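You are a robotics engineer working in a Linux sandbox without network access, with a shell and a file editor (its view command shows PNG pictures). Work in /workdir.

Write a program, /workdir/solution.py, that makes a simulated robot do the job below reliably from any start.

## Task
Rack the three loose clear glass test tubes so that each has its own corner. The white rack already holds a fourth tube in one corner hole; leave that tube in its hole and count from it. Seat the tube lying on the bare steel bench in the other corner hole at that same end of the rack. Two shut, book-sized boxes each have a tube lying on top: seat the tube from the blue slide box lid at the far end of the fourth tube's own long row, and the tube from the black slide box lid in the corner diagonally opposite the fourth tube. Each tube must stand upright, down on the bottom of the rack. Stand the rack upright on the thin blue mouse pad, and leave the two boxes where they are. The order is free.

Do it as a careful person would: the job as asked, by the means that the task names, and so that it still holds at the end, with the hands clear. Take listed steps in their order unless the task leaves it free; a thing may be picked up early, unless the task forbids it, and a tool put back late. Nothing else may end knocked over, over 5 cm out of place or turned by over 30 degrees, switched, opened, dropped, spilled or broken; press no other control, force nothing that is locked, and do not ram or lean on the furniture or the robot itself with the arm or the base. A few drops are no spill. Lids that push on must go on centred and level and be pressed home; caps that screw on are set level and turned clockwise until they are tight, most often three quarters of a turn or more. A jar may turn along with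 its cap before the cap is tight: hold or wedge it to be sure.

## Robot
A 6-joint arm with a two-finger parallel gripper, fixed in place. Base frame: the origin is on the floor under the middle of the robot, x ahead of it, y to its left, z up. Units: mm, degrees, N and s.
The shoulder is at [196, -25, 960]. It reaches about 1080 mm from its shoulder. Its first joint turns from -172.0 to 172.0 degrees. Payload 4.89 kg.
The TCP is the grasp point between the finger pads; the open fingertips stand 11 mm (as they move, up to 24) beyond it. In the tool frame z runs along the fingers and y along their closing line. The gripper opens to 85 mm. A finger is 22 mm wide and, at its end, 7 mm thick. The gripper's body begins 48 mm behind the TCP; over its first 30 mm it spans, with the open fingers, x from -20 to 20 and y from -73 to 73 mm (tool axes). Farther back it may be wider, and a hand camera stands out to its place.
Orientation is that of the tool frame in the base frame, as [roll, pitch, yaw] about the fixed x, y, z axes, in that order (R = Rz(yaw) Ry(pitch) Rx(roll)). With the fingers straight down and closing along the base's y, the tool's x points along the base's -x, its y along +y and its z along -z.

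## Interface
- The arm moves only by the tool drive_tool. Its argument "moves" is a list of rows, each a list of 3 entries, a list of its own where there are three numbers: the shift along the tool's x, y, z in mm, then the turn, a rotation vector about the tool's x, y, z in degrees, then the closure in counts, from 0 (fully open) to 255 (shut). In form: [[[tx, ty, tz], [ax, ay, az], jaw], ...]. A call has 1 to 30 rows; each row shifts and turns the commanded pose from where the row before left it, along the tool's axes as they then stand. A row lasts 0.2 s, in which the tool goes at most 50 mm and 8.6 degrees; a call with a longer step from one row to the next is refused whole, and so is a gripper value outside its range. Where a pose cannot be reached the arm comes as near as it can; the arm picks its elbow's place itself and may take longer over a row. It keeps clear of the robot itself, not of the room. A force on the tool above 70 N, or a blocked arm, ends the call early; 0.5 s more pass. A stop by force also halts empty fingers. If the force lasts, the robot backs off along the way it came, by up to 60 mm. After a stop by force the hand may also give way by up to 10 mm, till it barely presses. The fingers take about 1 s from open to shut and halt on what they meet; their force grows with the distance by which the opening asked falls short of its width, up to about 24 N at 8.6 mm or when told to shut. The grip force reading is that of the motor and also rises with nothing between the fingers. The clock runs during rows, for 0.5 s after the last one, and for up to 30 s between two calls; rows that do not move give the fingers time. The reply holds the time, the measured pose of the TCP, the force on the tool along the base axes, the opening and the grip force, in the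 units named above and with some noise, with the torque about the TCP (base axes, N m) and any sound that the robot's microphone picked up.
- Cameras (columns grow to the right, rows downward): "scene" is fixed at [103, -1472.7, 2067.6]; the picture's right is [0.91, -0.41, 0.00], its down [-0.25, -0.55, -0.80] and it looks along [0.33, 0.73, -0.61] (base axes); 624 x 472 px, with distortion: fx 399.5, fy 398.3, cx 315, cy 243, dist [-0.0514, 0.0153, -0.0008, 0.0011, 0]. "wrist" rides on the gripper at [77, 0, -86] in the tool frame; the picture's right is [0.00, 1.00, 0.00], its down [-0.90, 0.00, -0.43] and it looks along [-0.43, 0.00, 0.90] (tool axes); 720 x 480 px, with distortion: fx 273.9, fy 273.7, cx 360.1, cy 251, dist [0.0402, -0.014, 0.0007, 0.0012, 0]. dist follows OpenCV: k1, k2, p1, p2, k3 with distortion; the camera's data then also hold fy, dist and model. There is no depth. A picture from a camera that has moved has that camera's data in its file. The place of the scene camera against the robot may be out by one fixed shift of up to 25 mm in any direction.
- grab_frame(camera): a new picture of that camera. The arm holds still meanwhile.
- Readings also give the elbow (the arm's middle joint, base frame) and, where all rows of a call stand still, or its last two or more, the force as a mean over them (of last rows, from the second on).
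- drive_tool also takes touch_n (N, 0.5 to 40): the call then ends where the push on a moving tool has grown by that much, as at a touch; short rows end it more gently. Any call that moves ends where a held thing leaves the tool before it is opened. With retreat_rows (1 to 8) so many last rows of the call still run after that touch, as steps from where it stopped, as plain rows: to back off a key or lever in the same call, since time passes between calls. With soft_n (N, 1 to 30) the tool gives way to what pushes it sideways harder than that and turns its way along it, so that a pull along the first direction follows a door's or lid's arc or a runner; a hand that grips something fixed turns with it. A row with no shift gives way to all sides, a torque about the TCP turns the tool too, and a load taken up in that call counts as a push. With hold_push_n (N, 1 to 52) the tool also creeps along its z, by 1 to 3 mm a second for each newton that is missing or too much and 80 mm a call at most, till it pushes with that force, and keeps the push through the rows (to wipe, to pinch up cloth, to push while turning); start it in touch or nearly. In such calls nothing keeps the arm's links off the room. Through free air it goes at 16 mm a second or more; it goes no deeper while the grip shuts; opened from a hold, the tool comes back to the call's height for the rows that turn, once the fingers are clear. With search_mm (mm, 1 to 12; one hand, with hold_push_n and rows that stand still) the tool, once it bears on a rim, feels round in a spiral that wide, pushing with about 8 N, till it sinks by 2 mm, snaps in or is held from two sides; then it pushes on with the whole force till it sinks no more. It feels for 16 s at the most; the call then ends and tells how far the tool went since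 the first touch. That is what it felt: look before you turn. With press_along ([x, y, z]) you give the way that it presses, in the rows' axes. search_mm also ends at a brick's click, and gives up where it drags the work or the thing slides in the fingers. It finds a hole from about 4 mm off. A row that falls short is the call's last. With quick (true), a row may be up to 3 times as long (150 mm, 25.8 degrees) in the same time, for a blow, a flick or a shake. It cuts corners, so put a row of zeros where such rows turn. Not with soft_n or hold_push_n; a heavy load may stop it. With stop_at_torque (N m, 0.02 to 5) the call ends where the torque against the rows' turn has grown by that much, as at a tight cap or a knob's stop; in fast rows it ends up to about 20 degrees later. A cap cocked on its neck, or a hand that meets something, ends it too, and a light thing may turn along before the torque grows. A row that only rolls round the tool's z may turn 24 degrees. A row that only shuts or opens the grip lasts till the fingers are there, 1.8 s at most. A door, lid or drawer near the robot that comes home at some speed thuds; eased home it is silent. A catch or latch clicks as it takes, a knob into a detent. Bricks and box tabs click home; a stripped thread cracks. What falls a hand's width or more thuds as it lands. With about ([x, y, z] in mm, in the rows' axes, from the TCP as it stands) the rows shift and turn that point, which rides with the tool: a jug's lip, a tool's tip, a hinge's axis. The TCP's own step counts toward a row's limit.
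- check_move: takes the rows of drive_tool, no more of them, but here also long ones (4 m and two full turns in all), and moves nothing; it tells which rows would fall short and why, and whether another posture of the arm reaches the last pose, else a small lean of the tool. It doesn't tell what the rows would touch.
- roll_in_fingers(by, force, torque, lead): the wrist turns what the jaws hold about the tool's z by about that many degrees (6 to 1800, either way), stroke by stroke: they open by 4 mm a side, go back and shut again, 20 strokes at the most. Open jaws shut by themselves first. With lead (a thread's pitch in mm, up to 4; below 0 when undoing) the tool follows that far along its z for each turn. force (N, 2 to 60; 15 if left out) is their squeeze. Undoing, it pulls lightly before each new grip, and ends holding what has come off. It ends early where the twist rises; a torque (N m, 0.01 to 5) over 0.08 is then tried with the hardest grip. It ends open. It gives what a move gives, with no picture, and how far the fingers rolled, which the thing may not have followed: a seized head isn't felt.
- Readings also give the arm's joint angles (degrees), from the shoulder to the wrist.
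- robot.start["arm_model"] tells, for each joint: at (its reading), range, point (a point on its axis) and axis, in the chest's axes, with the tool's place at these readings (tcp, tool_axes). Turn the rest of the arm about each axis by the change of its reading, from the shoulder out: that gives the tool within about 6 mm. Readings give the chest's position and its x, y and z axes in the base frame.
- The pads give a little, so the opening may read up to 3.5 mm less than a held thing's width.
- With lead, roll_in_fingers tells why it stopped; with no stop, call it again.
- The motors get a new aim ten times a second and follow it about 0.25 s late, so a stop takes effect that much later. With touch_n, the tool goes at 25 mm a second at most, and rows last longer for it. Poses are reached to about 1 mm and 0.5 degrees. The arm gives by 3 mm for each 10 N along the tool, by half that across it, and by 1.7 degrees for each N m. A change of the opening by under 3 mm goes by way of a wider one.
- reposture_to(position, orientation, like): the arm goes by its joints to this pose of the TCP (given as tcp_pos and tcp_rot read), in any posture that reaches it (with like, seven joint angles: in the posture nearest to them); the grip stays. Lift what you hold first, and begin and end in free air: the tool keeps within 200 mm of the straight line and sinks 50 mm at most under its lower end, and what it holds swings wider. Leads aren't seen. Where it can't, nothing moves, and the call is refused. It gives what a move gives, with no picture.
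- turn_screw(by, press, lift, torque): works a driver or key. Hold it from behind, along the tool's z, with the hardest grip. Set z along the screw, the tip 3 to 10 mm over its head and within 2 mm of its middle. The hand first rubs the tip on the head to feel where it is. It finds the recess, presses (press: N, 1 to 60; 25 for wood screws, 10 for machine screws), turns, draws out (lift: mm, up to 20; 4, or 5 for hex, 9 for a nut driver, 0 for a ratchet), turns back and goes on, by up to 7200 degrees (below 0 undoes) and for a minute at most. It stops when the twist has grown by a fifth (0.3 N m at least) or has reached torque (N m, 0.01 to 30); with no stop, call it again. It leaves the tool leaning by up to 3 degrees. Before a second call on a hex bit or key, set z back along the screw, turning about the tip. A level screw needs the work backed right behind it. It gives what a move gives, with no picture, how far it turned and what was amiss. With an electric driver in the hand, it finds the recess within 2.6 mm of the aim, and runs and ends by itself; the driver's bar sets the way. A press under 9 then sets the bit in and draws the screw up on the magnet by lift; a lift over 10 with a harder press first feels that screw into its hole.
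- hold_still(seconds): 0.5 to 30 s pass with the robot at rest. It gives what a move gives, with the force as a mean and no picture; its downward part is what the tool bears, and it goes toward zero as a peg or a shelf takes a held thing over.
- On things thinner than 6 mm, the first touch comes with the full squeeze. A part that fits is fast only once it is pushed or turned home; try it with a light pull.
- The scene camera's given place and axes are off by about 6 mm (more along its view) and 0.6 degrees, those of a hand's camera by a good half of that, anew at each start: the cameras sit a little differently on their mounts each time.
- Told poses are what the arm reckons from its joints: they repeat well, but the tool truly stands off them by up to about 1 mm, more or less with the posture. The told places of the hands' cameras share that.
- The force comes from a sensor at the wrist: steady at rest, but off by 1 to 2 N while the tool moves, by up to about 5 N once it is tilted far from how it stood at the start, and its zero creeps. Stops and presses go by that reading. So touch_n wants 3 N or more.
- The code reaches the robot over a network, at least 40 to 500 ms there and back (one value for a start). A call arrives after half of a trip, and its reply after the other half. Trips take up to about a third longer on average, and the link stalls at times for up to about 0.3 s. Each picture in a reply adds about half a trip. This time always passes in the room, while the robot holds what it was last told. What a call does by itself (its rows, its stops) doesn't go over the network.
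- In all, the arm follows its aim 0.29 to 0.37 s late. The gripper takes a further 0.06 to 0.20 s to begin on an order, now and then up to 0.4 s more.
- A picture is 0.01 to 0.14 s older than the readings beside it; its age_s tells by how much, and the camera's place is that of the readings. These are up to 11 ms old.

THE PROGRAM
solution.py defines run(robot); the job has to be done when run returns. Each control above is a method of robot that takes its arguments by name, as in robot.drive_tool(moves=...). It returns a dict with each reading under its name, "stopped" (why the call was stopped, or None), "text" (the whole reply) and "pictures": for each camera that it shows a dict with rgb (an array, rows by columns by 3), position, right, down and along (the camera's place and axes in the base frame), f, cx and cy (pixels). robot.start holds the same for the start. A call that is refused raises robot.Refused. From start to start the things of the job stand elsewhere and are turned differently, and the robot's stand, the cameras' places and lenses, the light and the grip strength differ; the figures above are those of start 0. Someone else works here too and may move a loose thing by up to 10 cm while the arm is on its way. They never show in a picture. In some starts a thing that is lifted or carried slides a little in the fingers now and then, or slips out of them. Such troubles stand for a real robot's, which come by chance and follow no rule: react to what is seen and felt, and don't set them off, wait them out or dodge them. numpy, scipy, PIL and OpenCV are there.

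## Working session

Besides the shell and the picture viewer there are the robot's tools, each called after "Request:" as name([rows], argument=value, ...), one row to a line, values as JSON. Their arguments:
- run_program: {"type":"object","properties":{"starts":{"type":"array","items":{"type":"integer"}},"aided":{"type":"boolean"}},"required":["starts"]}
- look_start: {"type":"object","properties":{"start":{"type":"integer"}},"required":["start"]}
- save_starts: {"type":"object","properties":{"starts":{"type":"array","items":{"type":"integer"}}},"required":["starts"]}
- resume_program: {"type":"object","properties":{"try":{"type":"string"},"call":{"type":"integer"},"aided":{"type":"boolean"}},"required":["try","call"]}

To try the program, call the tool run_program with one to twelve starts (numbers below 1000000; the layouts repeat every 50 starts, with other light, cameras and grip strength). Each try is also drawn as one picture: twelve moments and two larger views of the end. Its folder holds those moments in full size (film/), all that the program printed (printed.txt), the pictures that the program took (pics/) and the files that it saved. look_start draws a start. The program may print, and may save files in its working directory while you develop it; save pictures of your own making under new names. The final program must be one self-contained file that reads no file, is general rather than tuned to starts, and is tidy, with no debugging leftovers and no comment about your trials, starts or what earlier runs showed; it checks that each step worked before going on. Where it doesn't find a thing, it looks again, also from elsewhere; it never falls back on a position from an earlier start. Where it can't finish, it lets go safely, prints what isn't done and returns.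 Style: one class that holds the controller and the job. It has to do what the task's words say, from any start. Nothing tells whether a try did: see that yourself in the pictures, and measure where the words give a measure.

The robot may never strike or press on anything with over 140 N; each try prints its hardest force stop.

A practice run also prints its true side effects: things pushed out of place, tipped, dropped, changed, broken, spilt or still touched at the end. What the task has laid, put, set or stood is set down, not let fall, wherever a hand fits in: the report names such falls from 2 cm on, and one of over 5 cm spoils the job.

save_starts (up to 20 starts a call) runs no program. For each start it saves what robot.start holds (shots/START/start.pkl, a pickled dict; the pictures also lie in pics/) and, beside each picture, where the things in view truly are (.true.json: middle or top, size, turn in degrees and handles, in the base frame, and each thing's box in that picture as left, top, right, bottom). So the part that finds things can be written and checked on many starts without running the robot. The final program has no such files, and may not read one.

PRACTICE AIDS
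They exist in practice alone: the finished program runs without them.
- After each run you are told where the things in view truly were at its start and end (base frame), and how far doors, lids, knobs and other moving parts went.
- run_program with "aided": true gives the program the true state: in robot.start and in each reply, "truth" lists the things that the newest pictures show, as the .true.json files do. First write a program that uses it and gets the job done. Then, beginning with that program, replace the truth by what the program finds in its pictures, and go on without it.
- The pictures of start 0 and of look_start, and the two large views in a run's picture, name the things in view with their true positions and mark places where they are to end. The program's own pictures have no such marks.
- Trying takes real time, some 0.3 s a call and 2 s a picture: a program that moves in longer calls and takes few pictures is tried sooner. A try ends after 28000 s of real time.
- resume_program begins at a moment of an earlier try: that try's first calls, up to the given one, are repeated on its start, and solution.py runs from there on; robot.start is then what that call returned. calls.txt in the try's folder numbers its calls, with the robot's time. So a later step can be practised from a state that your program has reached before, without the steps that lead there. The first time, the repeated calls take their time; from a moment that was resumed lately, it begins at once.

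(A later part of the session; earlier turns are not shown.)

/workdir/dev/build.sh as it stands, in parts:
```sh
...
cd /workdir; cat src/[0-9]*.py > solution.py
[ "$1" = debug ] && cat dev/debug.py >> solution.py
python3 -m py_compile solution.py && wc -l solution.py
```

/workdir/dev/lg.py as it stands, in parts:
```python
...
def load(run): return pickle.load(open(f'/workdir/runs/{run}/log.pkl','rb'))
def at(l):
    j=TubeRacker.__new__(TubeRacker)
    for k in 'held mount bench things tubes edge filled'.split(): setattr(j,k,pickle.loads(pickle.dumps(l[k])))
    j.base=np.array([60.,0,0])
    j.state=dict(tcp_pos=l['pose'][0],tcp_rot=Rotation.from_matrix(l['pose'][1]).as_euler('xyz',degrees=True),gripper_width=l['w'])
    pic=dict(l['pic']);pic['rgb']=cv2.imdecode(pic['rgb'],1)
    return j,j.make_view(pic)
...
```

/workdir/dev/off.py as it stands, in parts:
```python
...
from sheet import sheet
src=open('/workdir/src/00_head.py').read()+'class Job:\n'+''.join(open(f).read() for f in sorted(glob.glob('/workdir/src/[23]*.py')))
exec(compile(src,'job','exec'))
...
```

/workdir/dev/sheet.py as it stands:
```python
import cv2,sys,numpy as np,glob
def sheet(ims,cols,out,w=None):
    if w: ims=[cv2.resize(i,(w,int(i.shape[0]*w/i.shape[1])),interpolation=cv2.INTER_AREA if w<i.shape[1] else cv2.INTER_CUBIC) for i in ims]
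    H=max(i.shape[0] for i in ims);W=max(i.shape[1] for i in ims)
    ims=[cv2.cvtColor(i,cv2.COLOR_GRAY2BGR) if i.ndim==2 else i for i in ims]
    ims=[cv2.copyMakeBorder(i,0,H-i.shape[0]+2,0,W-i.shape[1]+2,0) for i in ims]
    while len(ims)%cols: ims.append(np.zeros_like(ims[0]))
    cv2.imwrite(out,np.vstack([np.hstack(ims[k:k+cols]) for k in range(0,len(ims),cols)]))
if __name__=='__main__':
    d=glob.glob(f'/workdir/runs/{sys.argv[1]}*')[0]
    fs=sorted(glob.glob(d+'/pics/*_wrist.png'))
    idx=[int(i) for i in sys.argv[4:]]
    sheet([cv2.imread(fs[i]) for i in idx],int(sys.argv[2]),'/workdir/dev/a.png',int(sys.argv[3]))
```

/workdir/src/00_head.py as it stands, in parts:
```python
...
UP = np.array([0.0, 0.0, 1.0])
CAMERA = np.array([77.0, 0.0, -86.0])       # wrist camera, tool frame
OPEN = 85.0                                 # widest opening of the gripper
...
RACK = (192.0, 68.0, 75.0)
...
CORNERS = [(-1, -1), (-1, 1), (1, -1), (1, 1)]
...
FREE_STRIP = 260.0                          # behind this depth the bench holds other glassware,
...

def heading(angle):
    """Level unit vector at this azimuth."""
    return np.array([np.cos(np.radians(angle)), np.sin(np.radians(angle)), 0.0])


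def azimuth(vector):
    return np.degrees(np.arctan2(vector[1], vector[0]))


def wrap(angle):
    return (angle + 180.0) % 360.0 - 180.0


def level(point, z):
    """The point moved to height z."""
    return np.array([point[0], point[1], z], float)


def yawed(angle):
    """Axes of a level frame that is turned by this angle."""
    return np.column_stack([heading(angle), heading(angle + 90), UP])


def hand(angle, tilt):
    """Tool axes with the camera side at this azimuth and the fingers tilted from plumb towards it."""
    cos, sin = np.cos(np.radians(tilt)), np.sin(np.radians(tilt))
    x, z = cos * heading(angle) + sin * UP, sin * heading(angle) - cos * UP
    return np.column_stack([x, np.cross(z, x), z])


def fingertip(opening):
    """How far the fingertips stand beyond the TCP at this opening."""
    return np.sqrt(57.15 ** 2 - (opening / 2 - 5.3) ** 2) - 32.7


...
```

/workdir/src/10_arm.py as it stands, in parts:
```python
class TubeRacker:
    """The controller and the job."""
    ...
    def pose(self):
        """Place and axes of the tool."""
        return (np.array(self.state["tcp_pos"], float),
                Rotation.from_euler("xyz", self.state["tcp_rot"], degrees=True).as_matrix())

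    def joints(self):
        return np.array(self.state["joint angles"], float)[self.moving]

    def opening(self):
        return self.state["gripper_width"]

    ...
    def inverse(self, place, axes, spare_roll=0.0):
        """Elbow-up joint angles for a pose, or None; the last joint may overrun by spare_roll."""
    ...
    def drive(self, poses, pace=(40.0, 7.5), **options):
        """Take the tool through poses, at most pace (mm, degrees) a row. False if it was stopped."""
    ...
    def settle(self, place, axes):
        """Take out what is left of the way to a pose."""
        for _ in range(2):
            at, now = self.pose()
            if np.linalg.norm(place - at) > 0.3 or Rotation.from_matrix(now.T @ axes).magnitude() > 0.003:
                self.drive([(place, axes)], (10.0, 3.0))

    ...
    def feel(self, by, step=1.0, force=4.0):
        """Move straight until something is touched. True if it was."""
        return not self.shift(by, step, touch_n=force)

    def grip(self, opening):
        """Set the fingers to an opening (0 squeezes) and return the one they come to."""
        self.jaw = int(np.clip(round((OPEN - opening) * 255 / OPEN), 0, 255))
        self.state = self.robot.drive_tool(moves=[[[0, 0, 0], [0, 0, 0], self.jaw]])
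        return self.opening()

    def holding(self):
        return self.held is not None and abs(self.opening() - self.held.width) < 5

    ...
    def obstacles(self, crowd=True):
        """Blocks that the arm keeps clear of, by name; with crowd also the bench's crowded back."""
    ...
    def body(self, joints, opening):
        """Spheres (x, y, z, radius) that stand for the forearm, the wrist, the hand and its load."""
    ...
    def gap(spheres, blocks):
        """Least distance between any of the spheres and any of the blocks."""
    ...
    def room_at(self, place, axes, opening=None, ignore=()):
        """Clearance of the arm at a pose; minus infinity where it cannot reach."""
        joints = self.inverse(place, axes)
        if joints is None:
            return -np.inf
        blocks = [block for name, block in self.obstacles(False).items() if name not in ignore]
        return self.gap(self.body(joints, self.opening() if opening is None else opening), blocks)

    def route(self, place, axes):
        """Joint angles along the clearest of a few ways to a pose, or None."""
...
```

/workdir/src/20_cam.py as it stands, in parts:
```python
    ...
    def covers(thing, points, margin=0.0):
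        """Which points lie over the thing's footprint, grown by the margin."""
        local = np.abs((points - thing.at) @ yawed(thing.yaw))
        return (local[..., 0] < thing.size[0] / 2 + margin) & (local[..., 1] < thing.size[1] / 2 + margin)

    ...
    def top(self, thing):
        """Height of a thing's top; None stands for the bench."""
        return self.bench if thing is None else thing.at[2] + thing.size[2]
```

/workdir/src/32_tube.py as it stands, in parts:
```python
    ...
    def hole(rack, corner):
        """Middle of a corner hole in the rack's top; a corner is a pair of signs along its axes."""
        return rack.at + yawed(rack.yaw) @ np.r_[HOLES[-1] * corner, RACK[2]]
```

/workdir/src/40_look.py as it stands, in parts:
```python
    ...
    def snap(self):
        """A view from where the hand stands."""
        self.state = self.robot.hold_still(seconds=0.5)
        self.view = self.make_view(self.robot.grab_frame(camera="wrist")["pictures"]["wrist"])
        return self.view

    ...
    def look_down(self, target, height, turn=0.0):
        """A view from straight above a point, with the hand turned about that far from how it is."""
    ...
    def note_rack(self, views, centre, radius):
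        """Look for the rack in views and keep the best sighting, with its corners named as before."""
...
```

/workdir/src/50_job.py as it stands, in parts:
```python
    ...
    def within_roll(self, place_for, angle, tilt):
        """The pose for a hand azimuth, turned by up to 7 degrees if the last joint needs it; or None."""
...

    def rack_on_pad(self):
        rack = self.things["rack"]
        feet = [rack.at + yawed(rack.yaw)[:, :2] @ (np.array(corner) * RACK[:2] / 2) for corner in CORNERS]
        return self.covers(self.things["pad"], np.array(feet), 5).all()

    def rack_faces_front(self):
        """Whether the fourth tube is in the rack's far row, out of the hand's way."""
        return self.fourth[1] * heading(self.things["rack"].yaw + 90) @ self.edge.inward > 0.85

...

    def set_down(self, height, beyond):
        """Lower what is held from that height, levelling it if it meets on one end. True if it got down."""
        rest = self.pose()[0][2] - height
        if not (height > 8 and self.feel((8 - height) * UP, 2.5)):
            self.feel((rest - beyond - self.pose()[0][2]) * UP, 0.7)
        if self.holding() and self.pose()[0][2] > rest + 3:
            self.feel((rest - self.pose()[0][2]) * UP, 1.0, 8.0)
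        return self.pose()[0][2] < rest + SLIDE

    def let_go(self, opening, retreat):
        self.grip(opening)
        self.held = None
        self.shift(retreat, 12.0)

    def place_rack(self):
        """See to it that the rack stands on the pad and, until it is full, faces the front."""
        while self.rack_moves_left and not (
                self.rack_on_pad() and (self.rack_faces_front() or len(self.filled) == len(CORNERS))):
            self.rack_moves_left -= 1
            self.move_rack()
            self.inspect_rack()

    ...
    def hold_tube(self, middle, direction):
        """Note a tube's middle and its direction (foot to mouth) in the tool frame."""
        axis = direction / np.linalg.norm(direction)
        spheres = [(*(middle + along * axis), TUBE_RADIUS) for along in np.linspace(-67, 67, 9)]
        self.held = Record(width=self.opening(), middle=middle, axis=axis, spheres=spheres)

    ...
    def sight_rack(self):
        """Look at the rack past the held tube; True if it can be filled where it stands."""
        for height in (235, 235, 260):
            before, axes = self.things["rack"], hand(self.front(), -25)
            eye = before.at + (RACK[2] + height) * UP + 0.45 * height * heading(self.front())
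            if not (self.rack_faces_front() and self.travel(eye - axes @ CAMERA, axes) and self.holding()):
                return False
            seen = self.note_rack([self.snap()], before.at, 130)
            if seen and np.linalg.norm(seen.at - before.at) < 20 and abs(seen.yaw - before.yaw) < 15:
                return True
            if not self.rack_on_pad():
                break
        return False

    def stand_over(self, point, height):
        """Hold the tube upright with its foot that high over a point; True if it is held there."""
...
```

```bash
cd /workdir && for s in 33 38; do echo == $s; cut -c1-200 runs/019_start$s/trace.txt; done
cat > dev/geo.py <<'EOF'
import json,glob,numpy as np
rows=[]
for s in range(40):
    T={}
    for f in glob.glob(f'/workdir/shots/{s}/pics/*.true.json'):
        for t in json.load(open(f))['things']:
            if 'centre' in t: T.setdefault(t['name'],[]).append(t)
    def sd(t):
        c=t['centre'];return ((c[0]+c[1])*.7071,(c[0]-c[1])*.7071)
    out=f'{s:2d}'
    for n in ['mouse pad','test tube rack','slide box','sample cup','bottle cap','monitor power button','monitor screen','monitor']:
        seen=sorted({tuple(np.round(sd(t)).astype(int).tolist())+(int(t.get('yaw',0)),) for t in T.get(n,[])})
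        if seen: out+=f' | {n[-6:]} '+' '.join(f'({a},{b},{c})' for a,b,c in seen[:3])
    print(out)
print(sorted(T))
EOF
python3 dev/geo.py
```

```text
== 33
> take_stock() t=0.0
  > survey() t=1.6
  < survey (view0,view1,view2,view3,view4)
  note_rack((view0,view1,view2,view3,view4),[ 562.1 -480.4  850. ],520) -> {at=[ 489.4 -560.6  850. ] yaw=44.96 score=0.97}
  > calibrate((view0,view1,view2,view3,view4)) t=31.1
    fit_mount((view5,view6,view7,view8,view9,view0,view1,view2,view3,view4),{at=[ 786.1 -568.9  850. ] yaw=44.50 score=0.78}) -> ([1.82 3.92 2.7  0.28 0.09 0.2 ],853.07,0.19)
    fit_mount((view5,view6,view7,view8,view9,view0,view1,view2,view3,view4),{at=[ 786.1 -568.9  850. ] yaw=44.50 score=0.78}) -> ([1.82 3.97 2.69 0.27 0.09 0.2 ],853.05,0.17)
  < calibrate (view5,view6,view7,view8,view9)
  spot_on_bench((view0,view1,view2,view3,view4,view10,view11,view12,view13)) -> ({at=[ 521.2 -394.   858.1] yaw=46.00 score=0.70},{at=[ 448.1 -477.4  858.1] yaw=50.00 score=0.16},{at=[ 603.2 -309.5  8
  > inspect_rack() t=87.3
    note_rack((view14),[ 489.4 -560.6  850.1],130) -> {at=[ 495.  -565.2  850.1] yaw=45.06 score=0.95}
    standing_tubes(view14,{at=[ 495.  -565.2  850.1] yaw=45.06 score=0.95}) -> [0.73 0.22 0.21 0.19]
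  < inspect_rack {(-1, -1):0.73,(-1, 1):0.22,(1, -1):0.21,(1, 1):0.19}
< take_stock None
> move_rack() t=122.7
< move_rack None
> inspect_rack() t=122.7
  note_rack((view15),[ 495.  -565.2  850.1],130) -> {at=[ 495.1 -565.2  850.1] yaw=44.94 score=0.95}
  standing_tubes(view15,{at=[ 495.1 -565.2  850.1] yaw=44.94 score=0.95}) -> [0.74 0.21 0.18 0.21]
< inspect_rack {(-1, -1):0.74,(-1, 1):0.21,(1, -1):0.18,(1, 1):0.21}
> withdraw() t=126.1
< withdraw None
== 38
> take_stock() t=0.0
  > survey() t=1.7
  < survey (view0,view1,view2,view3)
  note_rack((view0,view1,view2,view3),[ 531. -520.  850.],520) -> {at=[ 449.  -653.2  850. ] yaw=22.51 score=0.93}
  > calibrate((view0,view1,view2,view3)) t=29.4
    fit_mount((view4,view5,view6,view7,view8,view0,view1,view2,view3),{at=[ 744. -601.  850.] yaw=142.50 score=0.77}) -> ([ 2.01  1.91 -2.84 -0.13  0.11  0.03],853.08,0.18)
    fit_mount((view4,view5,view6,view7,view8,view0,view1,view2,view3),{at=[ 744. -601.  850.] yaw=142.50 score=0.77}) -> ([ 2.01  1.94 -2.85 -0.14  0.11  0.03],853.10,0.18)
  < calibrate (view4,view5,view6,view7,view8)
  spot_on_bench((view0,view1,view2,view3,view9,view10,view11,view12)) -> ({at=[ 586.  -322.2  858.1] yaw=42.00 score=0.65},{at=[ 498.3 -398.4  858.1] yaw=40.00 score=0.09},{at=[ 504.6 -699.4  858.1] y
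  > inspect_rack() t=85.8
    note_rack((view13),[ 449.  -653.2  850.1],130) -> {at=[ 452.4 -653.   850.1] yaw=22.33 score=0.98}
    standing_tubes(view13,{at=[ 452.4 -653.   850.1] yaw=22.33 score=0.98}) -> [0.2  0.19 0.28 0.64]
  < inspect_rack {(-1, -1):0.20,(-1, 1):0.19,(1, -1):0.28,(1, 1):0.64}
< take_stock None
> move_rack() t=118.1
  grip(85.00) 85.10 p=[500.9, -639.5, 1069.1] F=[-0.8, 0.9, 0.0] w=85.1
  note_rack((view14),[ 452.4 -653.   850.1],130) -> {at=[ 451.8 -653.   850.1] yaw=22.43 score=0.96}
  feel([  -0.   -0. -125.],4.50,5.00) False p=[452.3, -652.6, 908.5] F=[0.9, -0.1, 0.4] w=85.1
  grip(0) 67.50 p=[452.0, -652.5, 909.5] F=[1.3, 0.6, 2.1] w=67.5
  carry_level([ 729.1 -588.8  912.8],R(az52 t0)) -> False
  carry_level([ 452.4 -653.   909.8],R(az-158 t0)) -> True
  feel([ -0.   -0.  -37.4],2.50) False p=[452.4, -652.1, 917.5] F=[0.2, 0.7, -0.8] w=67.5
  STOP stopped in row 15: touch call56 w=67.5 
  feel([ -0.    -0.   -10.67],0.70) True p=[452.6, -652.5, 909.4] F=[0.2, 1.2, 0.9] w=67.5
  grip(85.00) 85.10 p=[452.6, -652.5, 909.4] F=[1.2, 0.2, 0.2] w=85.1
< move_rack None
> inspect_rack() t=155.6
  note_rack((view15),[ 452.4 -653.   850.1],130) -> {at=[ 452.7 -652.1  850.1] yaw=22.63 score=0.98}
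  standing_tubes(view15,{at=[ 452.7 -652.1  850.1] yaw=22.63 score=0.98}) -> [0.21 0.21 0.26 0.69]
< inspect_rack {(-1, -1):0.21,(-1, 1):0.21,(1, -1):0.26,(1, 1):0.69}
> withdraw() t=158.6
< withdraw None
 0 | se pad (157,832,-130) | e rack (-146,743,154) | de box (-400,730,-45)
 1 | se pad (111,798,-133) | e rack (-196,742,66) | de box (-400,730,-45)
 2 | se pad (158,781,-130) | e rack (-100,700,45) | le cup (-80,861,-138)
 3 | se pad (157,832,-130) | e rack (-148,711,93)
 4 | se pad (207,831,-130) | e rack (-53,695,77) | de box (-350,730,-45)
 5 | se pad (107,832,-130) | e rack (-150,750,45) | de box (-450,730,-45)
 6 | se pad (157,832,-130) | e rack (-189,730,137) | de box (-400,730,-45)
 7 | se pad (107,832,-130) | e rack (-184,692,88)
 8 | se pad (207,882,-130) | e rack (-150,786,132)
 9 | se pad (207,831,-130) | e rack (-50,750,45) | le cup (-119,900,-121) (-30,910,-138)
10 | se pad (112,824,139) | e rack (-147,689,111)
11 | se pad (157,832,-130) | e rack (-100,724,106) | de box (420,759,-135)
12 | se pad (106,880,137) | e rack (-185,746,-169)
13 | se pad (157,881,-130) | e rack (-156,770,56)
14 | se pad (107,882,-130) | e rack (-150,718,71)
15 | se pad (141,927,45) | e rack (-124,778,-173)
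16 | se pad (207,831,-130) | e rack (-156,715,172)
17 | se pad (126,888,-49) | e rack (-150,800,45)
18 | se pad (157,832,-130) | e rack (-100,750,45)
19 | se pad (218,828,141) | e rack (-158,713,171) | de box (-350,730,-45)
20 | se pad (107,781,-130) | e rack (-151,683,86) | de box (371,710,-135)
21 | se pad (123,861,-47) | e rack (-159,760,49) | de box (-400,680,-45)
22 | se pad (120,882,130) | e rack (-204,787,-133)
23 | se pad (207,882,-130) | e rack (-76,772,123)
24 | se pad (98,905,133) | e rack (-151,666,171) | de box (-400,680,-45)
25 | se pad (157,881,-130) | e rack (-115,797,133)
26 | se pad (88,888,-134) | e rack (-217,838,-153)
27 | se pad (157,881,-130) | e rack (-134,779,102)
28 | se pad (157,832,-130) | e rack (-172,709,-154) | de box (420,759,-135)
29 | se pad (173,839,-45) | e rack (-211,743,93) | de box (420,759,-135)
30 | se pad (157,881,-130) | e rack (-197,776,133)
31 | se pad (207,781,-130) | e rack (-93,727,51) | de box (-350,680,-45)
32 | se pad (157,832,-130) | e rack (-100,750,45)
33 | se pad (154,966,-135) | e rack (-50,750,45) | de box (470,760,-135)
34 | se pad (200,893,132) | e rack (-95,799,20)
35 | se pad (112,897,-124) | e rack (-214,755,110) | de box (-400,780,-45)
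36 | se pad (158,781,-130) | e rack (-115,721,38) | de box (420,710,-135)
37 | se pad (207,798,-140) | e rack (-103,762,-139)
38 | se pad (103,953,143) | e rack (-141,782,-157) | de box (-400,730,-45) | le cup (-260,915,-144) (-170,900,-121) (-80,910,-138) | le cap (-70,1030,-143)
39 | se pad (157,832,-130) | e rack (-138,726,106)
['mouse pad', 'test tube', 'test tube rack', 'tube stand']
```

```bash
cd /workdir/dev && cat > geo2.py <<'EOF'
from lg import *
for run in sys.argv[1:]:
    L=load(run);e=L[-1]['edge']
    print(run,'edge d',e.at@e.inward,'yaw',e.yaw)
    T={}
    for l in L:
        for t in l['truth'] or []:
            if 'centre' in t: T[(t['name'],tuple(np.round(np.array(t['centre'])/20)))]=t
    d0=(e.at[0]-e.at[1])*.7071+0
    d0=(e.at+heading(e.yaw)*((np.array([500,-500,0])-e.at)@heading(e.yaw)))@heading(-45)
    print('d0',d0)
    for t in sorted(T.values(),key=lambda t:t['centre'][0]+t['centre'][1]):
        c=np.array(t['centre']);print(f"  {t['name']:28s} s={c@heading(45):5.0f} d={c@heading(-45)-d0:5.0f} z={c[2]-850:4.0f} size={t['size']} yaw={t['yaw']-45} ft={t.get('foot_top_z')}")
EOF
python3 geo2.py 019_start33 019_start38
```

```text
019_start33 edge d 595.7331225015334 yaw 224.95280975972133
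d0 595.7334001129167
  test tube                    s= -403 d=  144 z=  42 size=[150.0, 17.0, 17.0] yaw=-64.0 ft=[884.0, 901.0]
  slide box lid                s= -350 d=  135 z=  31 size=[212.0, 167.0, 6.0] yaw=-90.0 ft=[878.0, 884.0]
  slide box                    s= -350 d=  135 z=  14 size=[210.0, 165.0, 28.0] yaw=-90.0 ft=[850.0, 878.0]
  small beaker                 s= -334 d=  324 z=  48 size=[74.0, 72.0, 95.0] yaw=-186.0 ft=[850.0, 945.0]
  bottle cap                   s= -220 d=  444 z= 122 size=[39.0, 39.0, 19.0] yaw=-184.0 ft=[962.0, 981.0]
  sample cup                   s= -209 d=  319 z=  18 size=[57.0, 56.0, 36.0] yaw=-189.0 ft=[850.0, 886.0]
  test tube                    s= -129 d=  175 z=  79 size=[150.0, 17.0, 17.0] yaw=-112.0 ft=[853.0, 1004.0]
  sample cup                   s= -120 d=  304 z=  18 size=[57.0, 56.0, 36.0] yaw=-166.0 ft=[850.0, 886.0]
  bottle cap                   s= -120 d=  444 z= 107 size=[39.0, 39.0, 19.0] yaw=-170.0 ft=[947.0, 966.0]
  sample bottle                s= -120 d=  444 z=  56 size=[56.0, 56.0, 113.0] yaw=-170.0 ft=[850.0, 963.0]
  test tube rack               s=  -50 d=  155 z=  37 size=[192.0, 68.0, 75.0] yaw=0.0 ft=[850.0, 925.0]
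  sample cup                   s=  -30 d=  314 z=  18 size=[57.0, 56.0, 36.0] yaw=-183.0 ft=[850.0, 886.0]
  bottle cap                   s=  -20 d=  434 z= 107 size=[39.0, 39.0, 19.0] yaw=-188.0 ft=[947.0, 966.0]
  sample bottle                s=  -20 d=  434 z=  56 size=[56.0, 56.0, 113.0] yaw=-188.0 ft=[850.0, 963.0]
  test tube                    s=   79 d=   52 z=   8 size=[150.0, 17.0, 17.0] yaw=3.0 ft=[850.0, 867.0]
  mouse pad                    s=  154 d=  370 z=   1 size=[256.0, 214.0, 3.0] yaw=-180.0 ft=[850.0, 853.0]Traceback (most recent call last):
  File "/workdir/dev/geo2.py", line 13, in <module>
    c=np.array(t['centre']);print(f"  {t['name']:28s} s={c@heading(45):5.0f} d={c@heading(-45)-d0:5.0f} z={c[2]-850:4.0f} size={t['size']} yaw={t['yaw']-45} ft={t.get('foot_top_z')}")
                                                                                                                                ~^^^^^^^^
KeyError: 'size'
```

```bash
cd /workdir/dev && cat sheet.py; python3 - <<'EOF'
from lg import *
ims=[]
for run,ks in (('019_start33',(0,1,5,6)),('019_start38',(0,1,4,5))):
    L=load(run)
    for k in ks: ims.append(cv2.imdecode(L[k]['pic']['rgb'],1))
im=np.vstack([np.hstack(ims[i:i+2]) for i in range(0,8,2)])
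cv2.imwrite('a.png',im[...,::-1])
EOF
```

```text
import cv2,sys,numpy as np,glob
def sheet(ims,cols,out,w=None):
    if w: ims=[cv2.resize(i,(w,int(i.shape[0]*w/i.shape[1])),interpolation=cv2.INTER_AREA if w<i.shape[1] else cv2.INTER_CUBIC) for i in ims]
    H=max(i.shape[0] for i in ims);W=max(i.shape[1] for i in ims)
    ims=[cv2.cvtColor(i,cv2.COLOR_GRAY2BGR) if i.ndim==2 else i for i in ims]
    ims=[cv2.copyMakeBorder(i,0,H-i.shape[0]+2,0,W-i.shape[1]+2,0) for i in ims]
    while len(ims)%cols: ims.append(np.zeros_like(ims[0]))
    cv2.imwrite(out,np.vstack([np.hstack(ims[k:k+cols]) for k in range(0,len(ims),cols)]))
if __name__=='__main__':
    d=glob.glob(f'/workdir/runs/{sys.argv[1]}*')[0]
    fs=sorted(glob.glob(d+'/pics/*_wrist.png'))
    idx=[int(i) for i in sys.argv[4:]]
    sheet([cv2.imread(fs[i]) for i in idx],int(sys.argv[2]),'/workdir/dev/a.png',int(sys.argv[3]))
```

```bash
cd /workdir/dev && sed -i "s/size={t\['size'\]} yaw={t\['yaw'\]-45}/size={t.get('size')} yaw={t.get('yaw',45)-45}/" geo2.py && python3 geo2.py 019_start33 019_start38 | awk '{split($0,a,"s=");print}' | sed -n '17,200p' | cut -c1-130
```

```text
  test tube                    s=   79 d=   52 z=   8 size=[150.0, 17.0, 17.0] yaw=3.0 ft=[850.0, 867.0]
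  mouse pad                    s=  154 d=  370 z=   1 size=[256.0, 214.0, 3.0] yaw=-180.0 ft=[850.0, 853.0]
  monitor brighter button      s=  174 d=  456 z= 191 size=None yaw=0 ft=None
  monitor dimmer button        s=  174 d=  454 z= 175 size=None yaw=0 ft=None
  monitor auto adjust button   s=  174 d=  451 z= 159 size=None yaw=0 ft=None
  monitor menu button          s=  174 d=  448 z= 143 size=None yaw=0 ft=None
  monitor power button         s=  176 d=  444 z= 115 size=None yaw=0 ft=None
  monitor screen               s=  397 d=  485 z= 233 size=None yaw=0 ft=None
  test tube                    s=  445 d=  201 z=  43 size=[150.0, 17.0, 17.0] yaw=-184.0 ft=[884.0, 901.0]
  slide box lid                s=  470 d=  164 z=  31 size=[212.0, 167.0, 6.0] yaw=-180.0 ft=[878.0, 884.0]
  slide box                    s=  470 d=  164 z=  14 size=[210.0, 165.0, 28.0] yaw=-180.0 ft=[850.0, 878.0]
  tube stand                   s= 1153 d=  326 z= 360 size=[150.0, 245.0, 720.0] yaw=-153.0 ft=[850.0, 1570.0]
019_start38 edge d 603.1716189669494 yaw 224.6074367667002
d0 603.1906550114664
  slide box lid                s= -400 d=  127 z=  31 size=[212.0, 167.0, 6.0] yaw=-90.0 ft=[878.0, 884.0]
  slide box                    s= -400 d=  127 z=  14 size=[210.0, 165.0, 28.0] yaw=-90.0 ft=[850.0, 878.0]
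  small beaker                 s= -385 d=  317 z=  48 size=[74.0, 72.0, 95.0] yaw=-186.0 ft=[850.0, 945.0]
  test tube                    s= -357 d=  131 z=  43 size=[150.0, 17.0, 17.0] yaw=-99.0 ft=[884.0, 901.0]
  sample cup                   s= -260 d=  312 z=  18 size=[57.0, 56.0, 36.0] yaw=-189.0 ft=[850.0, 886.0]
  sample cup                   s= -170 d=  297 z=  18 size=[57.0, 56.0, 36.0] yaw=-166.0 ft=[850.0, 886.0]
  bottle cap                   s= -170 d=  436 z= 107 size=[39.0, 39.0, 19.0] yaw=-170.0 ft=[947.0, 966.0]
  test tube rack               s= -140 d=  179 z=  37 size=[192.0, 68.0, 75.0] yaw=-202.0 ft=[850.0, 925.0]
  sample cup                   s=  -80 d=  307 z=  18 size=[57.0, 56.0, 36.0] yaw=-183.0 ft=[850.0, 886.0]
  bottle cap                   s=  -70 d=  427 z= 107 size=[39.0, 39.0, 19.0] yaw=-188.0 ft=[947.0, 966.0]
  sample bottle                s=  -70 d=  427 z=  56 size=[56.0, 56.0, 113.0] yaw=-188.0 ft=[850.0, 963.0]
  test tube                    s=  -59 d=  188 z=  79 size=[150.0, 17.0, 17.0] yaw=45.0 ft=[853.0, 1004.0]
  mouse pad                    s=  103 d=  350 z=   1 size=[256.0, 214.0, 3.0] yaw=98.0 ft=[850.0, 853.0]
  monitor menu button          s=  124 d=  441 z= 143 size=None yaw=0 ft=None
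  monitor brighter button      s=  124 d=  449 z= 191 size=None yaw=0 ft=None
  monitor dimmer button        s=  124 d=  446 z= 175 size=None yaw=0 ft=None
  monitor auto adjust button   s=  124 d=  443 z= 159 size=None yaw=0 ft=None
  monitor power button         s=  126 d=  436 z= 115 size=None yaw=0 ft=None
  test tube                    s=  192 d=   39 z=   8 size=[150.0, 17.0, 17.0] yaw=-183.0 ft=[850.0, 867.0]
  test tube                    s=  334 d=  140 z=  42 size=[150.0, 17.0, 17.0] yaw=-84.0 ft=[884.0, 901.0]
  monitor screen               s=  346 d=  477 z= 233 size=None yaw=0 ft=None
  slide box lid                s=  420 d=  156 z=  31 size=[212.0, 167.0, 6.0] yaw=-180.0 ft=[878.0, 884.0]
  slide box                    s=  420 d=  156 z=  14 size=[210.0, 165.0, 28.0] yaw=-180.0 ft=[850.0, 878.0]
  tube stand                   s= 1068 d=  240 z= 360 size=[150.0, 245.0, 720.0] yaw=-199.0 ft=[850.0, 1570.0]
```

View /workdir/dev/a.png

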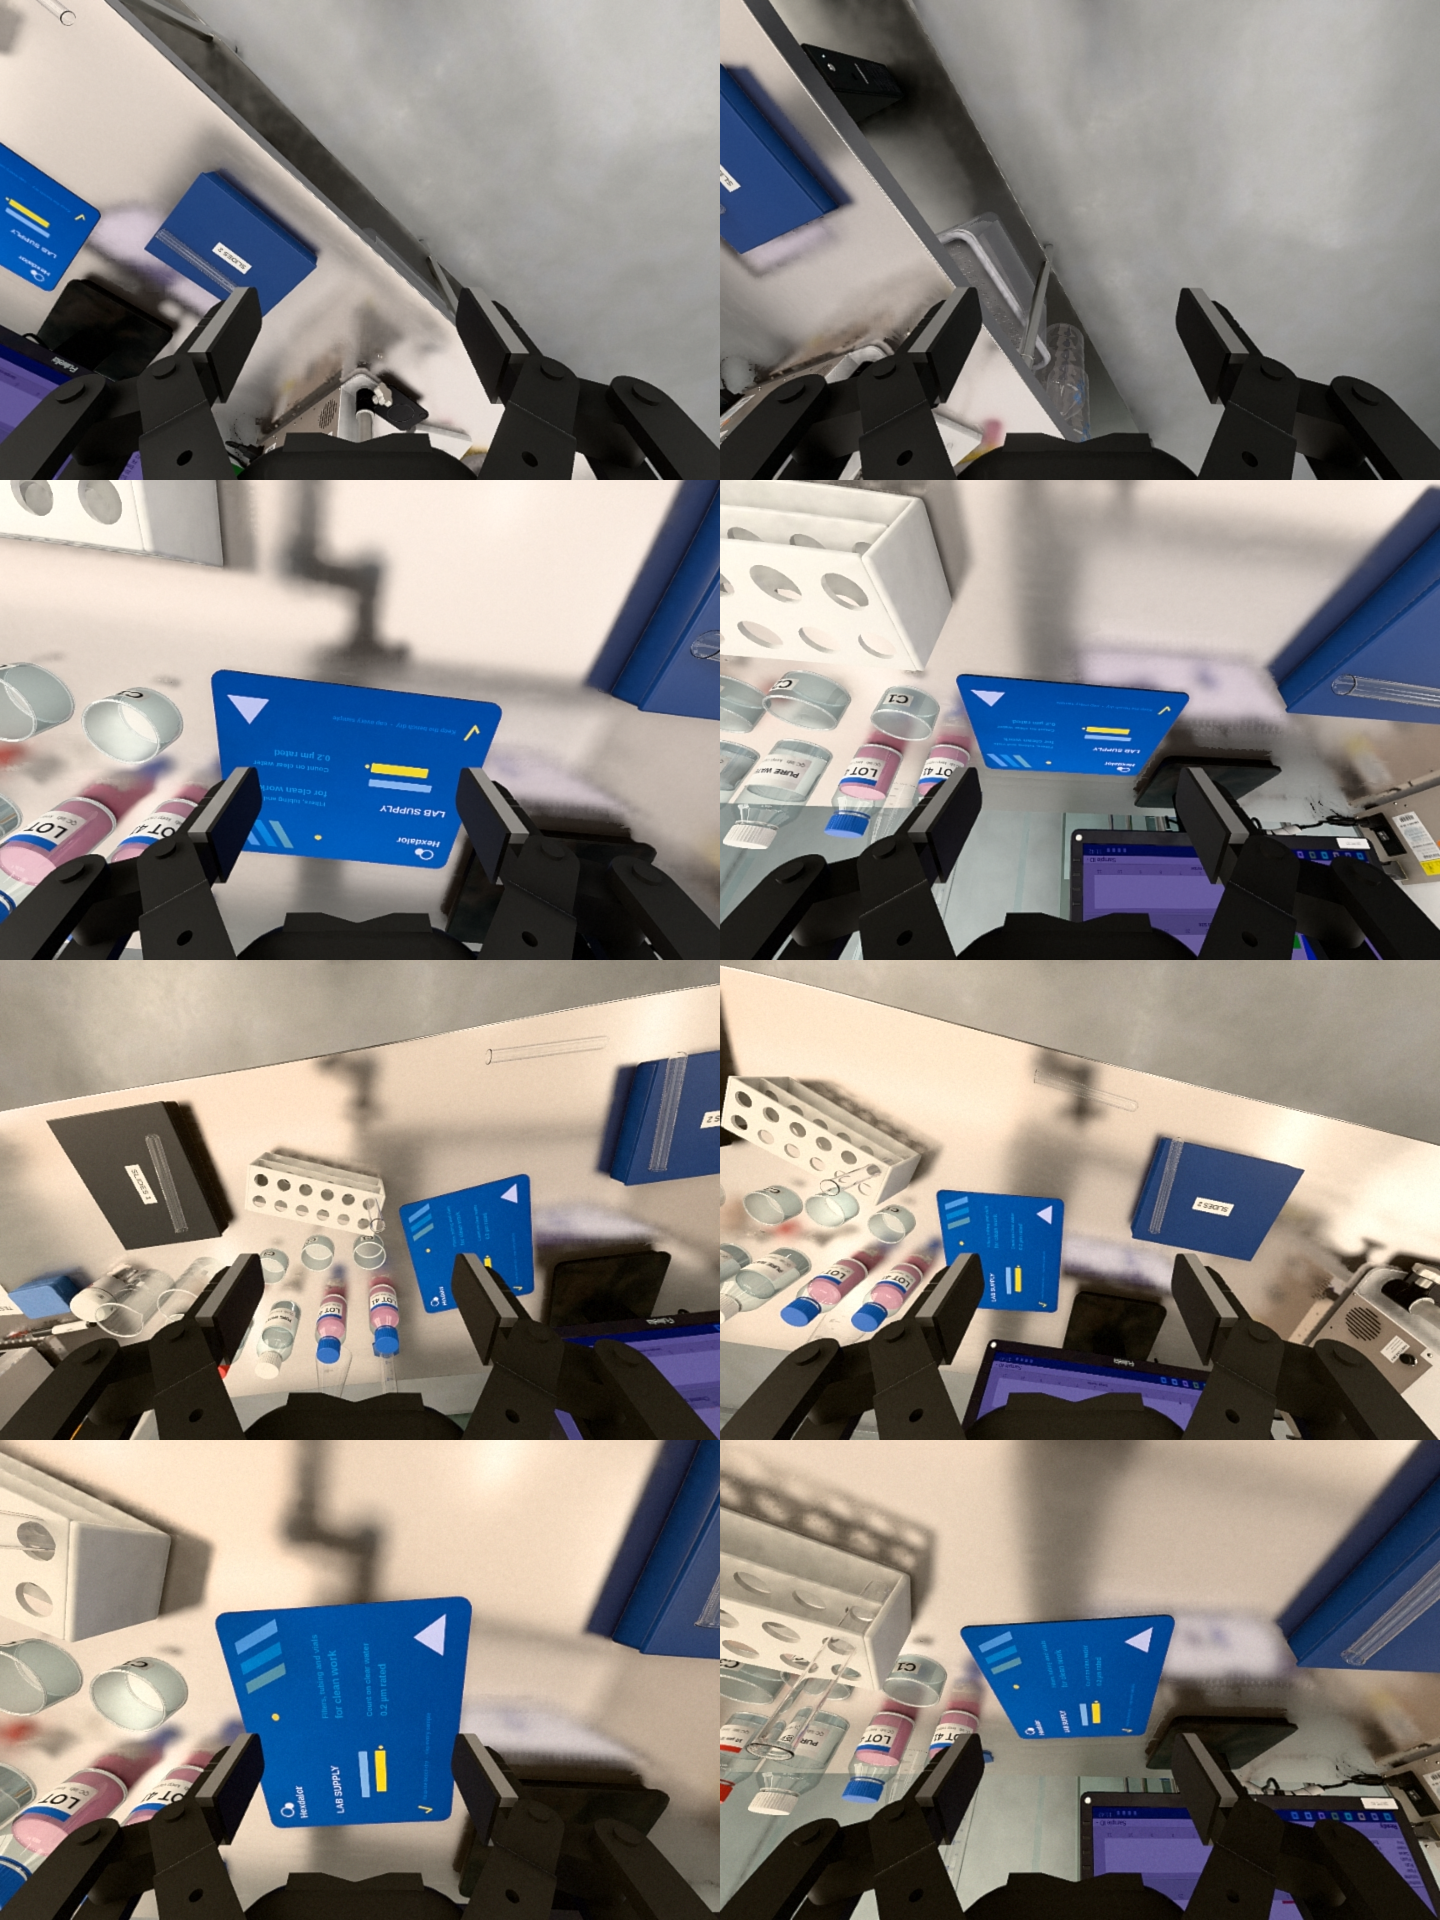

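```bash
cd /workdir/dev && cat > kin.py <<'EOF'
from lg import *
class Fake:
    def __init__(s,n): s.start=pickle.load(open(f'/workdir/shots/{n}/start.pkl','rb'))
def job(n,l=None):
    j=TubeRacker(Fake(n));j.state=dict(j.state)
    if l:
        for k in 'mount bench things tubes edge filled'.split(): setattr(j,k,pickle.loads(pickle.dumps(l[k])))
        j.fourth=j.filled[0] if j.filled else None
        put(j,*l['pose'])
    return j
def put(j,p,R,w=None):
    q=j.inverse(p,R,spare_roll=10);a=np.array(j.state['joint angles'],float);a[j.moving]=q
    j.state.update({'tcp_pos':p,'tcp_rot':Rotation.from_matrix(R).as_euler('xyz',degrees=True),'joint angles':a})
    if w is not None: j.state['gripper_width']=w
if __name__=='__main__':
  for n in (33,38):
    j=job(n,load(f'019_start{n}')[-1]);print(n,j.base,j.limits.tolist(),j.fourth)
    pad=j.things['pad']
    for pull in (0,20,35,50,62):
        for lift in (0,45):
            p=level(pad.at-pull*j.edge.inward,913+lift)
            for az in (45,225):
                R=hand(az,0);q=j.inverse(p,R)
                print(pull,lift,az,round(np.linalg.norm((p-j.base)[:2])),q,None if q is None else round(j.room_at(p,R,67,['rack',*CORNERS])))
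EOF
python3 kin.py
```

```text
33 [60.1  0.1  0. ] [[-170.0, 170.0], [-95.0, 112.0], [2.0, 164.0], [-66.0, 273.0], [-170.0, 170.0], [-175.0, 175.0]] (-1, -1)
0 0 45 929 None None
0 0 225 929 None None
0 45 45 929 None None
0 45 225 929 None None
20 0 45 909 None None
20 0 225 909 None None
20 45 45 909 None None
20 45 225 909 None None
35 0 45 894 [-46.4  67.8  17.   84.8  90.   88.6] 16
35 0 225 894 [-46.4  67.8  17.   84.8  90.  -91.4] 16
35 45 45 894 None None
35 45 225 894 None None
50 0 45 879 [-46.4  62.5  27.5  90.1  90.   88.6] 31
50 0 225 879 [-46.4  62.5  27.5  90.1  90.  -91.4] 31
50 45 45 879 [-46.4  63.5  19.   82.5  90.   88.6] 31
50 45 225 879 [-46.4  63.5  19.   82.5  90.  -91.4] 31
62 0 45 867 [-46.5  59.3  33.7  93.1  90.   88.5] 43
62 0 225 867 [-46.5  59.3  33.7  93.1  90.  -91.5] 43
62 45 45 867 [-46.5  59.4  27.1  86.5  90.   88.5] 43
62 45 225 867 [-46.5  59.4  27.1  86.5  90.  -91.5] 43
38 [60.  0.  0.] [[-170.0, 170.0], [-95.0, 112.0], [2.0, 164.0], [-66.0, 273.0], [-170.0, 170.0], [-175.0, 175.0]] (1, 1)
0 0 45 911 None None
0 0 225 911 None None
0 45 45 911 None None
0 45 225 911 None None
20 0 45 891 [-49.9  66.5  19.8  86.3  90.   85.2] 22
20 0 225 891 [-49.9  66.5  19.8  86.3  90.  -94.8] 22
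20 45 45 891 None None
20 45 225 891 None None
35 0 45 876 [-49.9  61.6  29.5  91.1  90.   85.2] 37
35 0 225 876 [-49.9  61.6  29.5  91.1  90.  -94.8] 37
35 45 45 876 [-49.9  62.3  21.6  83.9  90.   85.2] 37
35 45 225 876 [-49.9  62.3  21.6  83.9  90.  -94.8] 37
50 0 45 861 [-50.   57.9  36.7  94.6  90.   85.1] 46
50 0 225 861 [-50.   57.9  36.7  94.6  90.  -94.9] 46
50 45 45 861 [-50.   57.6  30.6  88.2  90.   85.1] 52
50 45 225 861 [-50.   57.6  30.6  88.2  90.  -94.9] 52
62 0 45 849 [-50.1  55.3  41.6  96.9  90.   85. ] 46
62 0 225 849 [-50.1  55.3  41.6  96.9  90.  -95. ] 46
62 45 45 849 [-50.1  54.7  36.2  90.9  90.   85. ] 64
62 45 225 849 [-50.1  54.7  36.2  90.9  90.  -95. ] 64
```

```bash
cd /workdir && python3 - <<'EOF'
p='src/50_job.py';s=open(p).read()
old=s[s.index("    def rack_on_pad(self):"):s.index("    def set_down(self")]
new='''    def on_pad(self, rack, margin=5.0):
        """Whether a rack's whole foot is on the pad, grown by the margin."""
        feet = [rack.at + yawed(rack.yaw)[:, :2] @ (np.array(corner) * RACK[:2] / 2) for corner in CORNERS]
        return self.covers(self.things["pad"], np.array(feet), margin).all()

    def faces_front(self, rack, least=0.85):
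        """Whether a rack has the fourth tube in its far row, out of the hand's way."""
        return self.fourth[1] * heading(rack.yaw + 90) @ self.edge.inward > least

    def rack_stands(self):
        """Places for the rack on the pad, facing the front: square and near its middle, then easier to reach."""
        pad = self.things["pad"]
        along = self.edge.yaw + np.clip((pad.yaw - self.edge.yaw + 45) % 90 - 45, -20, 20)
        stands = [Record(at=level(pad.at - pull * heading(along + 90), self.top(pad)), size=RACK,
                         yaw=along + turn + (0 if self.fourth[1] > 0 else 180))
                  for turn, pull in product((0, 9, -9, 18, -18, 26, -26), (*range(20, 91, 8), 10, 0))]
        return [stand for stand in stands if self.on_pad(stand, -4) and self.faces_front(stand, 0.88)]

    def rack_grasp(self, rack, side, depth, tilt, ahead):
        """Pose in which the pads take a rack across its width, depth below its top and ahead of its middle."""
        place = rack.at + (RACK[2] - depth + fingertip(RACK[1])) * UP + ahead * heading(rack.yaw + side)
        return self.within_roll(lambda _: place, rack.yaw + side, tilt)

    def carry_path(self, rack, grasp, goal):
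        """Poses from over a grasp to over a goal, along the free strip and no higher than need be; or None."""
        first, last = self.inverse(*grasp), self.inverse(*goal)
        turn = last[0] - first[0] - last[5] + first[5]
        turn += wrap(azimuth(goal[1][:, 0]) - azimuth(grasp[1][:, 0]) - turn)
        inward, lane = self.edge.inward, FREE_STRIP - np.hypot(*RACK[:2]) / 2
        out, back = (place - max((place - self.edge.at) @ inward - lane, 0) * inward for place in (grasp[0], goal[0]))
        places = np.r_[np.linspace(grasp[0], out, 2, False), np.linspace(out, back, 18, False),
                       np.linspace(back, goal[0], 5)]
        turns = np.interp(np.arange(len(places)), (4, 19), (0, turn))
        foot = np.array([rack.at + yawed(rack.yaw) @ [x, y, 12] - grasp[0]
                         for x, y in product((-86, -43, 0, 43, 86), (-24, 24))]) @ grasp[1]
        blocks = [block for name, block in self.obstacles(False).items() if name not in ["rack", *CORNERS]]

        def free(place, axes):
            joints = self.inverse(place, axes, spare_roll=2)
            load = np.c_[place + foot @ axes.T, np.full(len(foot), 12)]
            return joints is not None and self.gap(np.r_[self.body(joints, OPEN), load], blocks) > 5

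        for lift in (45, 65, 90):
            path = [(level(place, grasp[0][2] + lift), yawed(angle) @ grasp[1]) for place, angle in zip(places, turns)]
            if all(free(*pose) for pose in path[::-1]):
                return path
        return None

    def plan_carry(self, rack):
        """The firmest grasp that gets the rack onto the pad, with the stand and the path there; or None."""
        away = 0 if self.fourth[0] < 0 else 180
        stands = self.rack_stands()
        for hold, side in product(RACK_HOLDS, (away, away + 180)):
            grasp = self.rack_grasp(rack, side, *hold)
            if not grasp or any(self.room_at(grasp[0] + rise * UP, grasp[1], OPEN, ["rack"]) < -3
                                for rise in (0, 30, 60, 90)):
                continue
            for stand in stands:
                goal = self.rack_grasp(stand, side, *hold)
                path = goal and self.carry_path(rack, grasp, goal)
                if path:
                    return grasp, stand, path
        return None

    def take_rack(self, rack, grasp):
        """Come down on the rack, if it is still there, and shut the fingers on it; True if they hold it."""
        hover = grasp[0] + 125 * UP
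        self.grip(OPEN)
        if not self.travel(hover, grasp[1]):
            return False
        seen = self.note_rack([self.snap()], rack.at, 130)
        if seen is None or np.linalg.norm(seen.at - rack.at) > 4 or abs(seen.yaw - rack.yaw) > 4:
            return False
        self.settle(hover, grasp[1])
        if self.feel(grasp[0] - hover, 4.5, 5.0) or abs(self.grip(0) - RACK[1] + 1) > 5:
            self.let_go(OPEN, 110 * UP)
            return False
        self.held = Record(width=self.opening(), spheres=[])
        return True

    def move_rack(self):
        """Carry the rack to the pad and set it down; if it does not come to rest there, put it back."""
        rack = self.things["rack"]
        plan = self.plan_carry(rack)
        if plan is None or not self.take_rack(rack, plan[0]):
            return
        grasp, wanted, path = plan
        for stand, way in ((wanted, path), (rack, path[::-1])):
            carried = (self.holding() and self.drive(way[:1], (8.0, 7.0))
                       and self.drive(way[1:], (20.0, 7.0)) and self.holding())
            place, axes = self.pose()
            turned = axes @ grasp[1].T
            foot = place + turned @ (rack.at - grasp[0])
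            if not carried:
                stand = Record(at=level(foot, self.bench), yaw=azimuth(turned @ heading(rack.yaw)), size=RACK)
            self.things["rack"] = stand
            if not self.holding() or self.set_down(foot[2] - stand.at[2], 3.0) or not carried:
                break
        self.let_go(OPEN, 110 * UP)

'''
s=s.replace(old,new)
s=s.replace('''        while self.rack_moves_left and not (
                self.rack_on_pad() and (self.rack_faces_front() or len(self.filled) == len(CORNERS))):
            self.rack_moves_left -= 1
''','''        while self.rack_moves_left:
            rack = self.things["rack"]
            if self.on_pad(rack) and (self.faces_front(rack) or len(self.filled) == len(CORNERS)):
                return
            self.rack_moves_left -= 1
''')
s=s.replace("if not (self.rack_faces_front() and self.travel(eye","if not (self.faces_front(before) and self.travel(eye")
s=s.replace("self.rack_faces_front()",'self.faces_front(self.things["rack"])')
s=s.replace("self.rack_on_pad()",'self.on_pad(self.things["rack"])')
open(p,'w').write(s)
p='src/00_head.py';s=open(p).read()
s=s.replace("\n\ndef heading(angle):",'''
# Ways to hold the rack, firmest first: depth below its top, tilt of the hand, distance ahead of its middle.
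RACK_HOLDS = [(32, 0, 0), (32, 15, 8), (16, 0, 0), (16, 15, 8), (20, 15, 26), (32, 25, 42), (30, 28, 0), (26, 40, 0)]


def heading(angle):''',1)
open(p,'w').write(s)
p='dev/debug.py';s=open(p).read()
s=s.replace("carry_level","plan_carry")
open(p,'w').write(s)
EOF
sed -n 26,42p src/00_head.py; grep -n "on_pad\|faces_front" src/*.py; awk 'length>120{print FILENAME": "FNR": "length}' src/*.py
cat > dev/t_plan.py <<'EOF'
from kin import *
import json
def tv(j):
    def travel(p,R):
        path=j.route(p,R)
        if path is None: return False
        put(j,p,R);return True
    j.travel=travel;j.snap=lambda:1;j.settle=lambda *a:None
def check(j,tag):
    tv(j);t=time.time();rack=j.things['rack'];pad=j.things['pad'];e=j.edge
    plan=j.plan_carry(rack);dt=time.time()-t
    head=f'{tag} pad r={np.linalg.norm((pad.at-j.base)[:2]):.0f} d={(pad.at-e.at)@e.inward:.0f} yaw={wrap(pad.yaw-e.yaw)%180:.0f} fourth={j.fourth} ({dt:.1f}s)'
    if plan is None: print(head,'NO PLAN');return
    g,st,path=plan
    tilt=np.degrees(np.arcsin(g[1][2,0]))
    out=f'{head} tilt={tilt:.0f} z={g[0][2]-j.bench:.0f} pull={np.linalg.norm((st.at-pad.at)[:2]):.0f} turn={(st.yaw-e.yaw+90)%180-90:.0f} lift={path[0][0][2]-g[0][2]:.0f}'
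    j.things['rack']=st
    p,R=path[-1];p=p-(path[0][0][2]-g[0][2]-3)*UP
    up=[h for h in (110,90,70,50) if j.inverse(p+h*UP,R,3) is not None]
    out+=f' up={up[:1]}'
    put(j,p+(up+[45])[0]*UP,R,85)
    if not j.look_down(st.at,320): out+=' NOLOOK'
    else: out+=f' eye_off={np.linalg.norm((j.pose()[0]+j.pose()[1]@CAMERA-st.at)[:2]):.0f}'
    for name,c in j.plan().items():
      for tl in (15,32):
        a=np.array([-np.cos(np.radians(tl)),0,-np.sin(np.radians(tl))]);j.held=None
        R=hand(0,tl);j.state['gripper_width']=15
        j.hold_tube((46*heading(0)-16*UP)@R,-heading(0)@R)
        put(j,j.base+680*heading(-25)+960*UP,hand(-25,tl))
        j.note_rack=lambda *a:st
        if not j.sight_rack(): out+=f' NOSIGHT{name}{tl}'
        if not j.stand_over(st.at+75*UP,40): out+=f' NOMID{name}{tl}'
        if not j.stand_over(j.hole(st,c),12): out+=f' NOHOLE{name}{tl}'
        p,R=j.pose()
        r=j.room_at(p-83*UP,R,28,['rack',*CORNERS,'bench'])
        if r<5: out+=f' low{name}{tl}={r:.0f}'
      j.filled=j.filled+[c]
    print(out)
if __name__=='__main__':
  for n in (33,38):
    for extra in (0,25,50,70):
      for fourth in CORNERS[:1]+CORNERS[2:3]:
        j=job(n,load(f'019_start{n}')[-1]);j.fourth=fourth;j.filled=[fourth]
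        for t in [*j.things.values(),*j.tubes.values(),j.edge]: t.at=t.at+extra*j.edge.inward
        check(j,f'{n}+{extra}')
EOF
cd dev; python3 t_plan.py
```

```text
TUBE_RADIUS = 8.0
SLABS = ("pad", "blue", "black")            # the mouse pad and the two slide boxes
CORNERS = [(-1, -1), (-1, 1), (1, -1), (1, 1)]

STANDING = 0.4                              # how clearly a tube has to show in a hole to count
TUBE_OPENING = 34.0                         # the fingers' opening round a tube
SLIDE = 13.0                                # how far a carried thing may sink in the fingers
FREE_STRIP = 260.0                          # behind this depth the bench holds other glassware,
TALL_STRIP = 420.0                          # and behind this one tall equipment

# Ways to hold the rack, firmest first: depth below its top, tilt of the hand, distance ahead of its middle.
RACK_HOLDS = [(32, 0, 0), (32, 15, 8), (16, 0, 0), (16, 15, 8), (20, 15, 26), (32, 25, 42), (30, 28, 0), (26, 40, 0)]


def heading(angle):
    """Level unit vector at this azimuth."""
    return np.array([np.cos(np.radians(angle)), np.sin(np.radians(angle)), 0.0])
src/50_job.py:14:    def on_pad(self, rack, margin=5.0):
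src/50_job.py:19:    def faces_front(self, rack, least=0.85):
src/50_job.py:30:        return [stand for stand in stands if self.on_pad(stand, -4) and self.faces_front(stand, 0.88)]
src/50_job.py:132:            if self.on_pad(rack) and (self.faces_front(rack) or len(self.filled) == len(CORNERS)):
src/50_job.py:236:            if not (self.faces_front(before) and self.travel(eye - axes @ CAMERA, axes) and self.holding()):
src/50_job.py:241:            if not self.on_pad(self.things["rack"]):
src/50_job.py:305:            if not self.faces_front(self.things["rack"]):
src/50_job.py:391:        return ["the rack is not on the pad"] * (not self.on_pad(self.things["rack"])) + [
33+0 pad r=929 d=369 yaw=180 fourth=(-1, -1) (0.1s) tilt=0 z=60 pull=52 turn=-0 lift=45 up=[50] eye_off=0
33+0 pad r=929 d=369 yaw=180 fourth=(1, -1) (0.1s) tilt=0 z=60 pull=52 turn=-0 lift=45 up=[50] eye_off=0Traceback (most recent call last):
  File "/workdir/dev/t_plan.py", line 45, in <module>
    check(j,f'{n}+{extra}')
    ~~~~~^^^^^^^^^^^^^^^^^^
  File "/workdir/dev/t_plan.py", line 22, in check
    if not j.look_down(st.at,320): out+=' NOLOOK'
           ~~~~~~~~~~~^^^^^^^^^^^
  File "job", line 798, in look_down
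  File "/workdir/dev/t_plan.py", line 5, in travel
    path=j.route(p,R)
  File "job", line 285, in route
ValueError: cannot convert float NaN to integer
```

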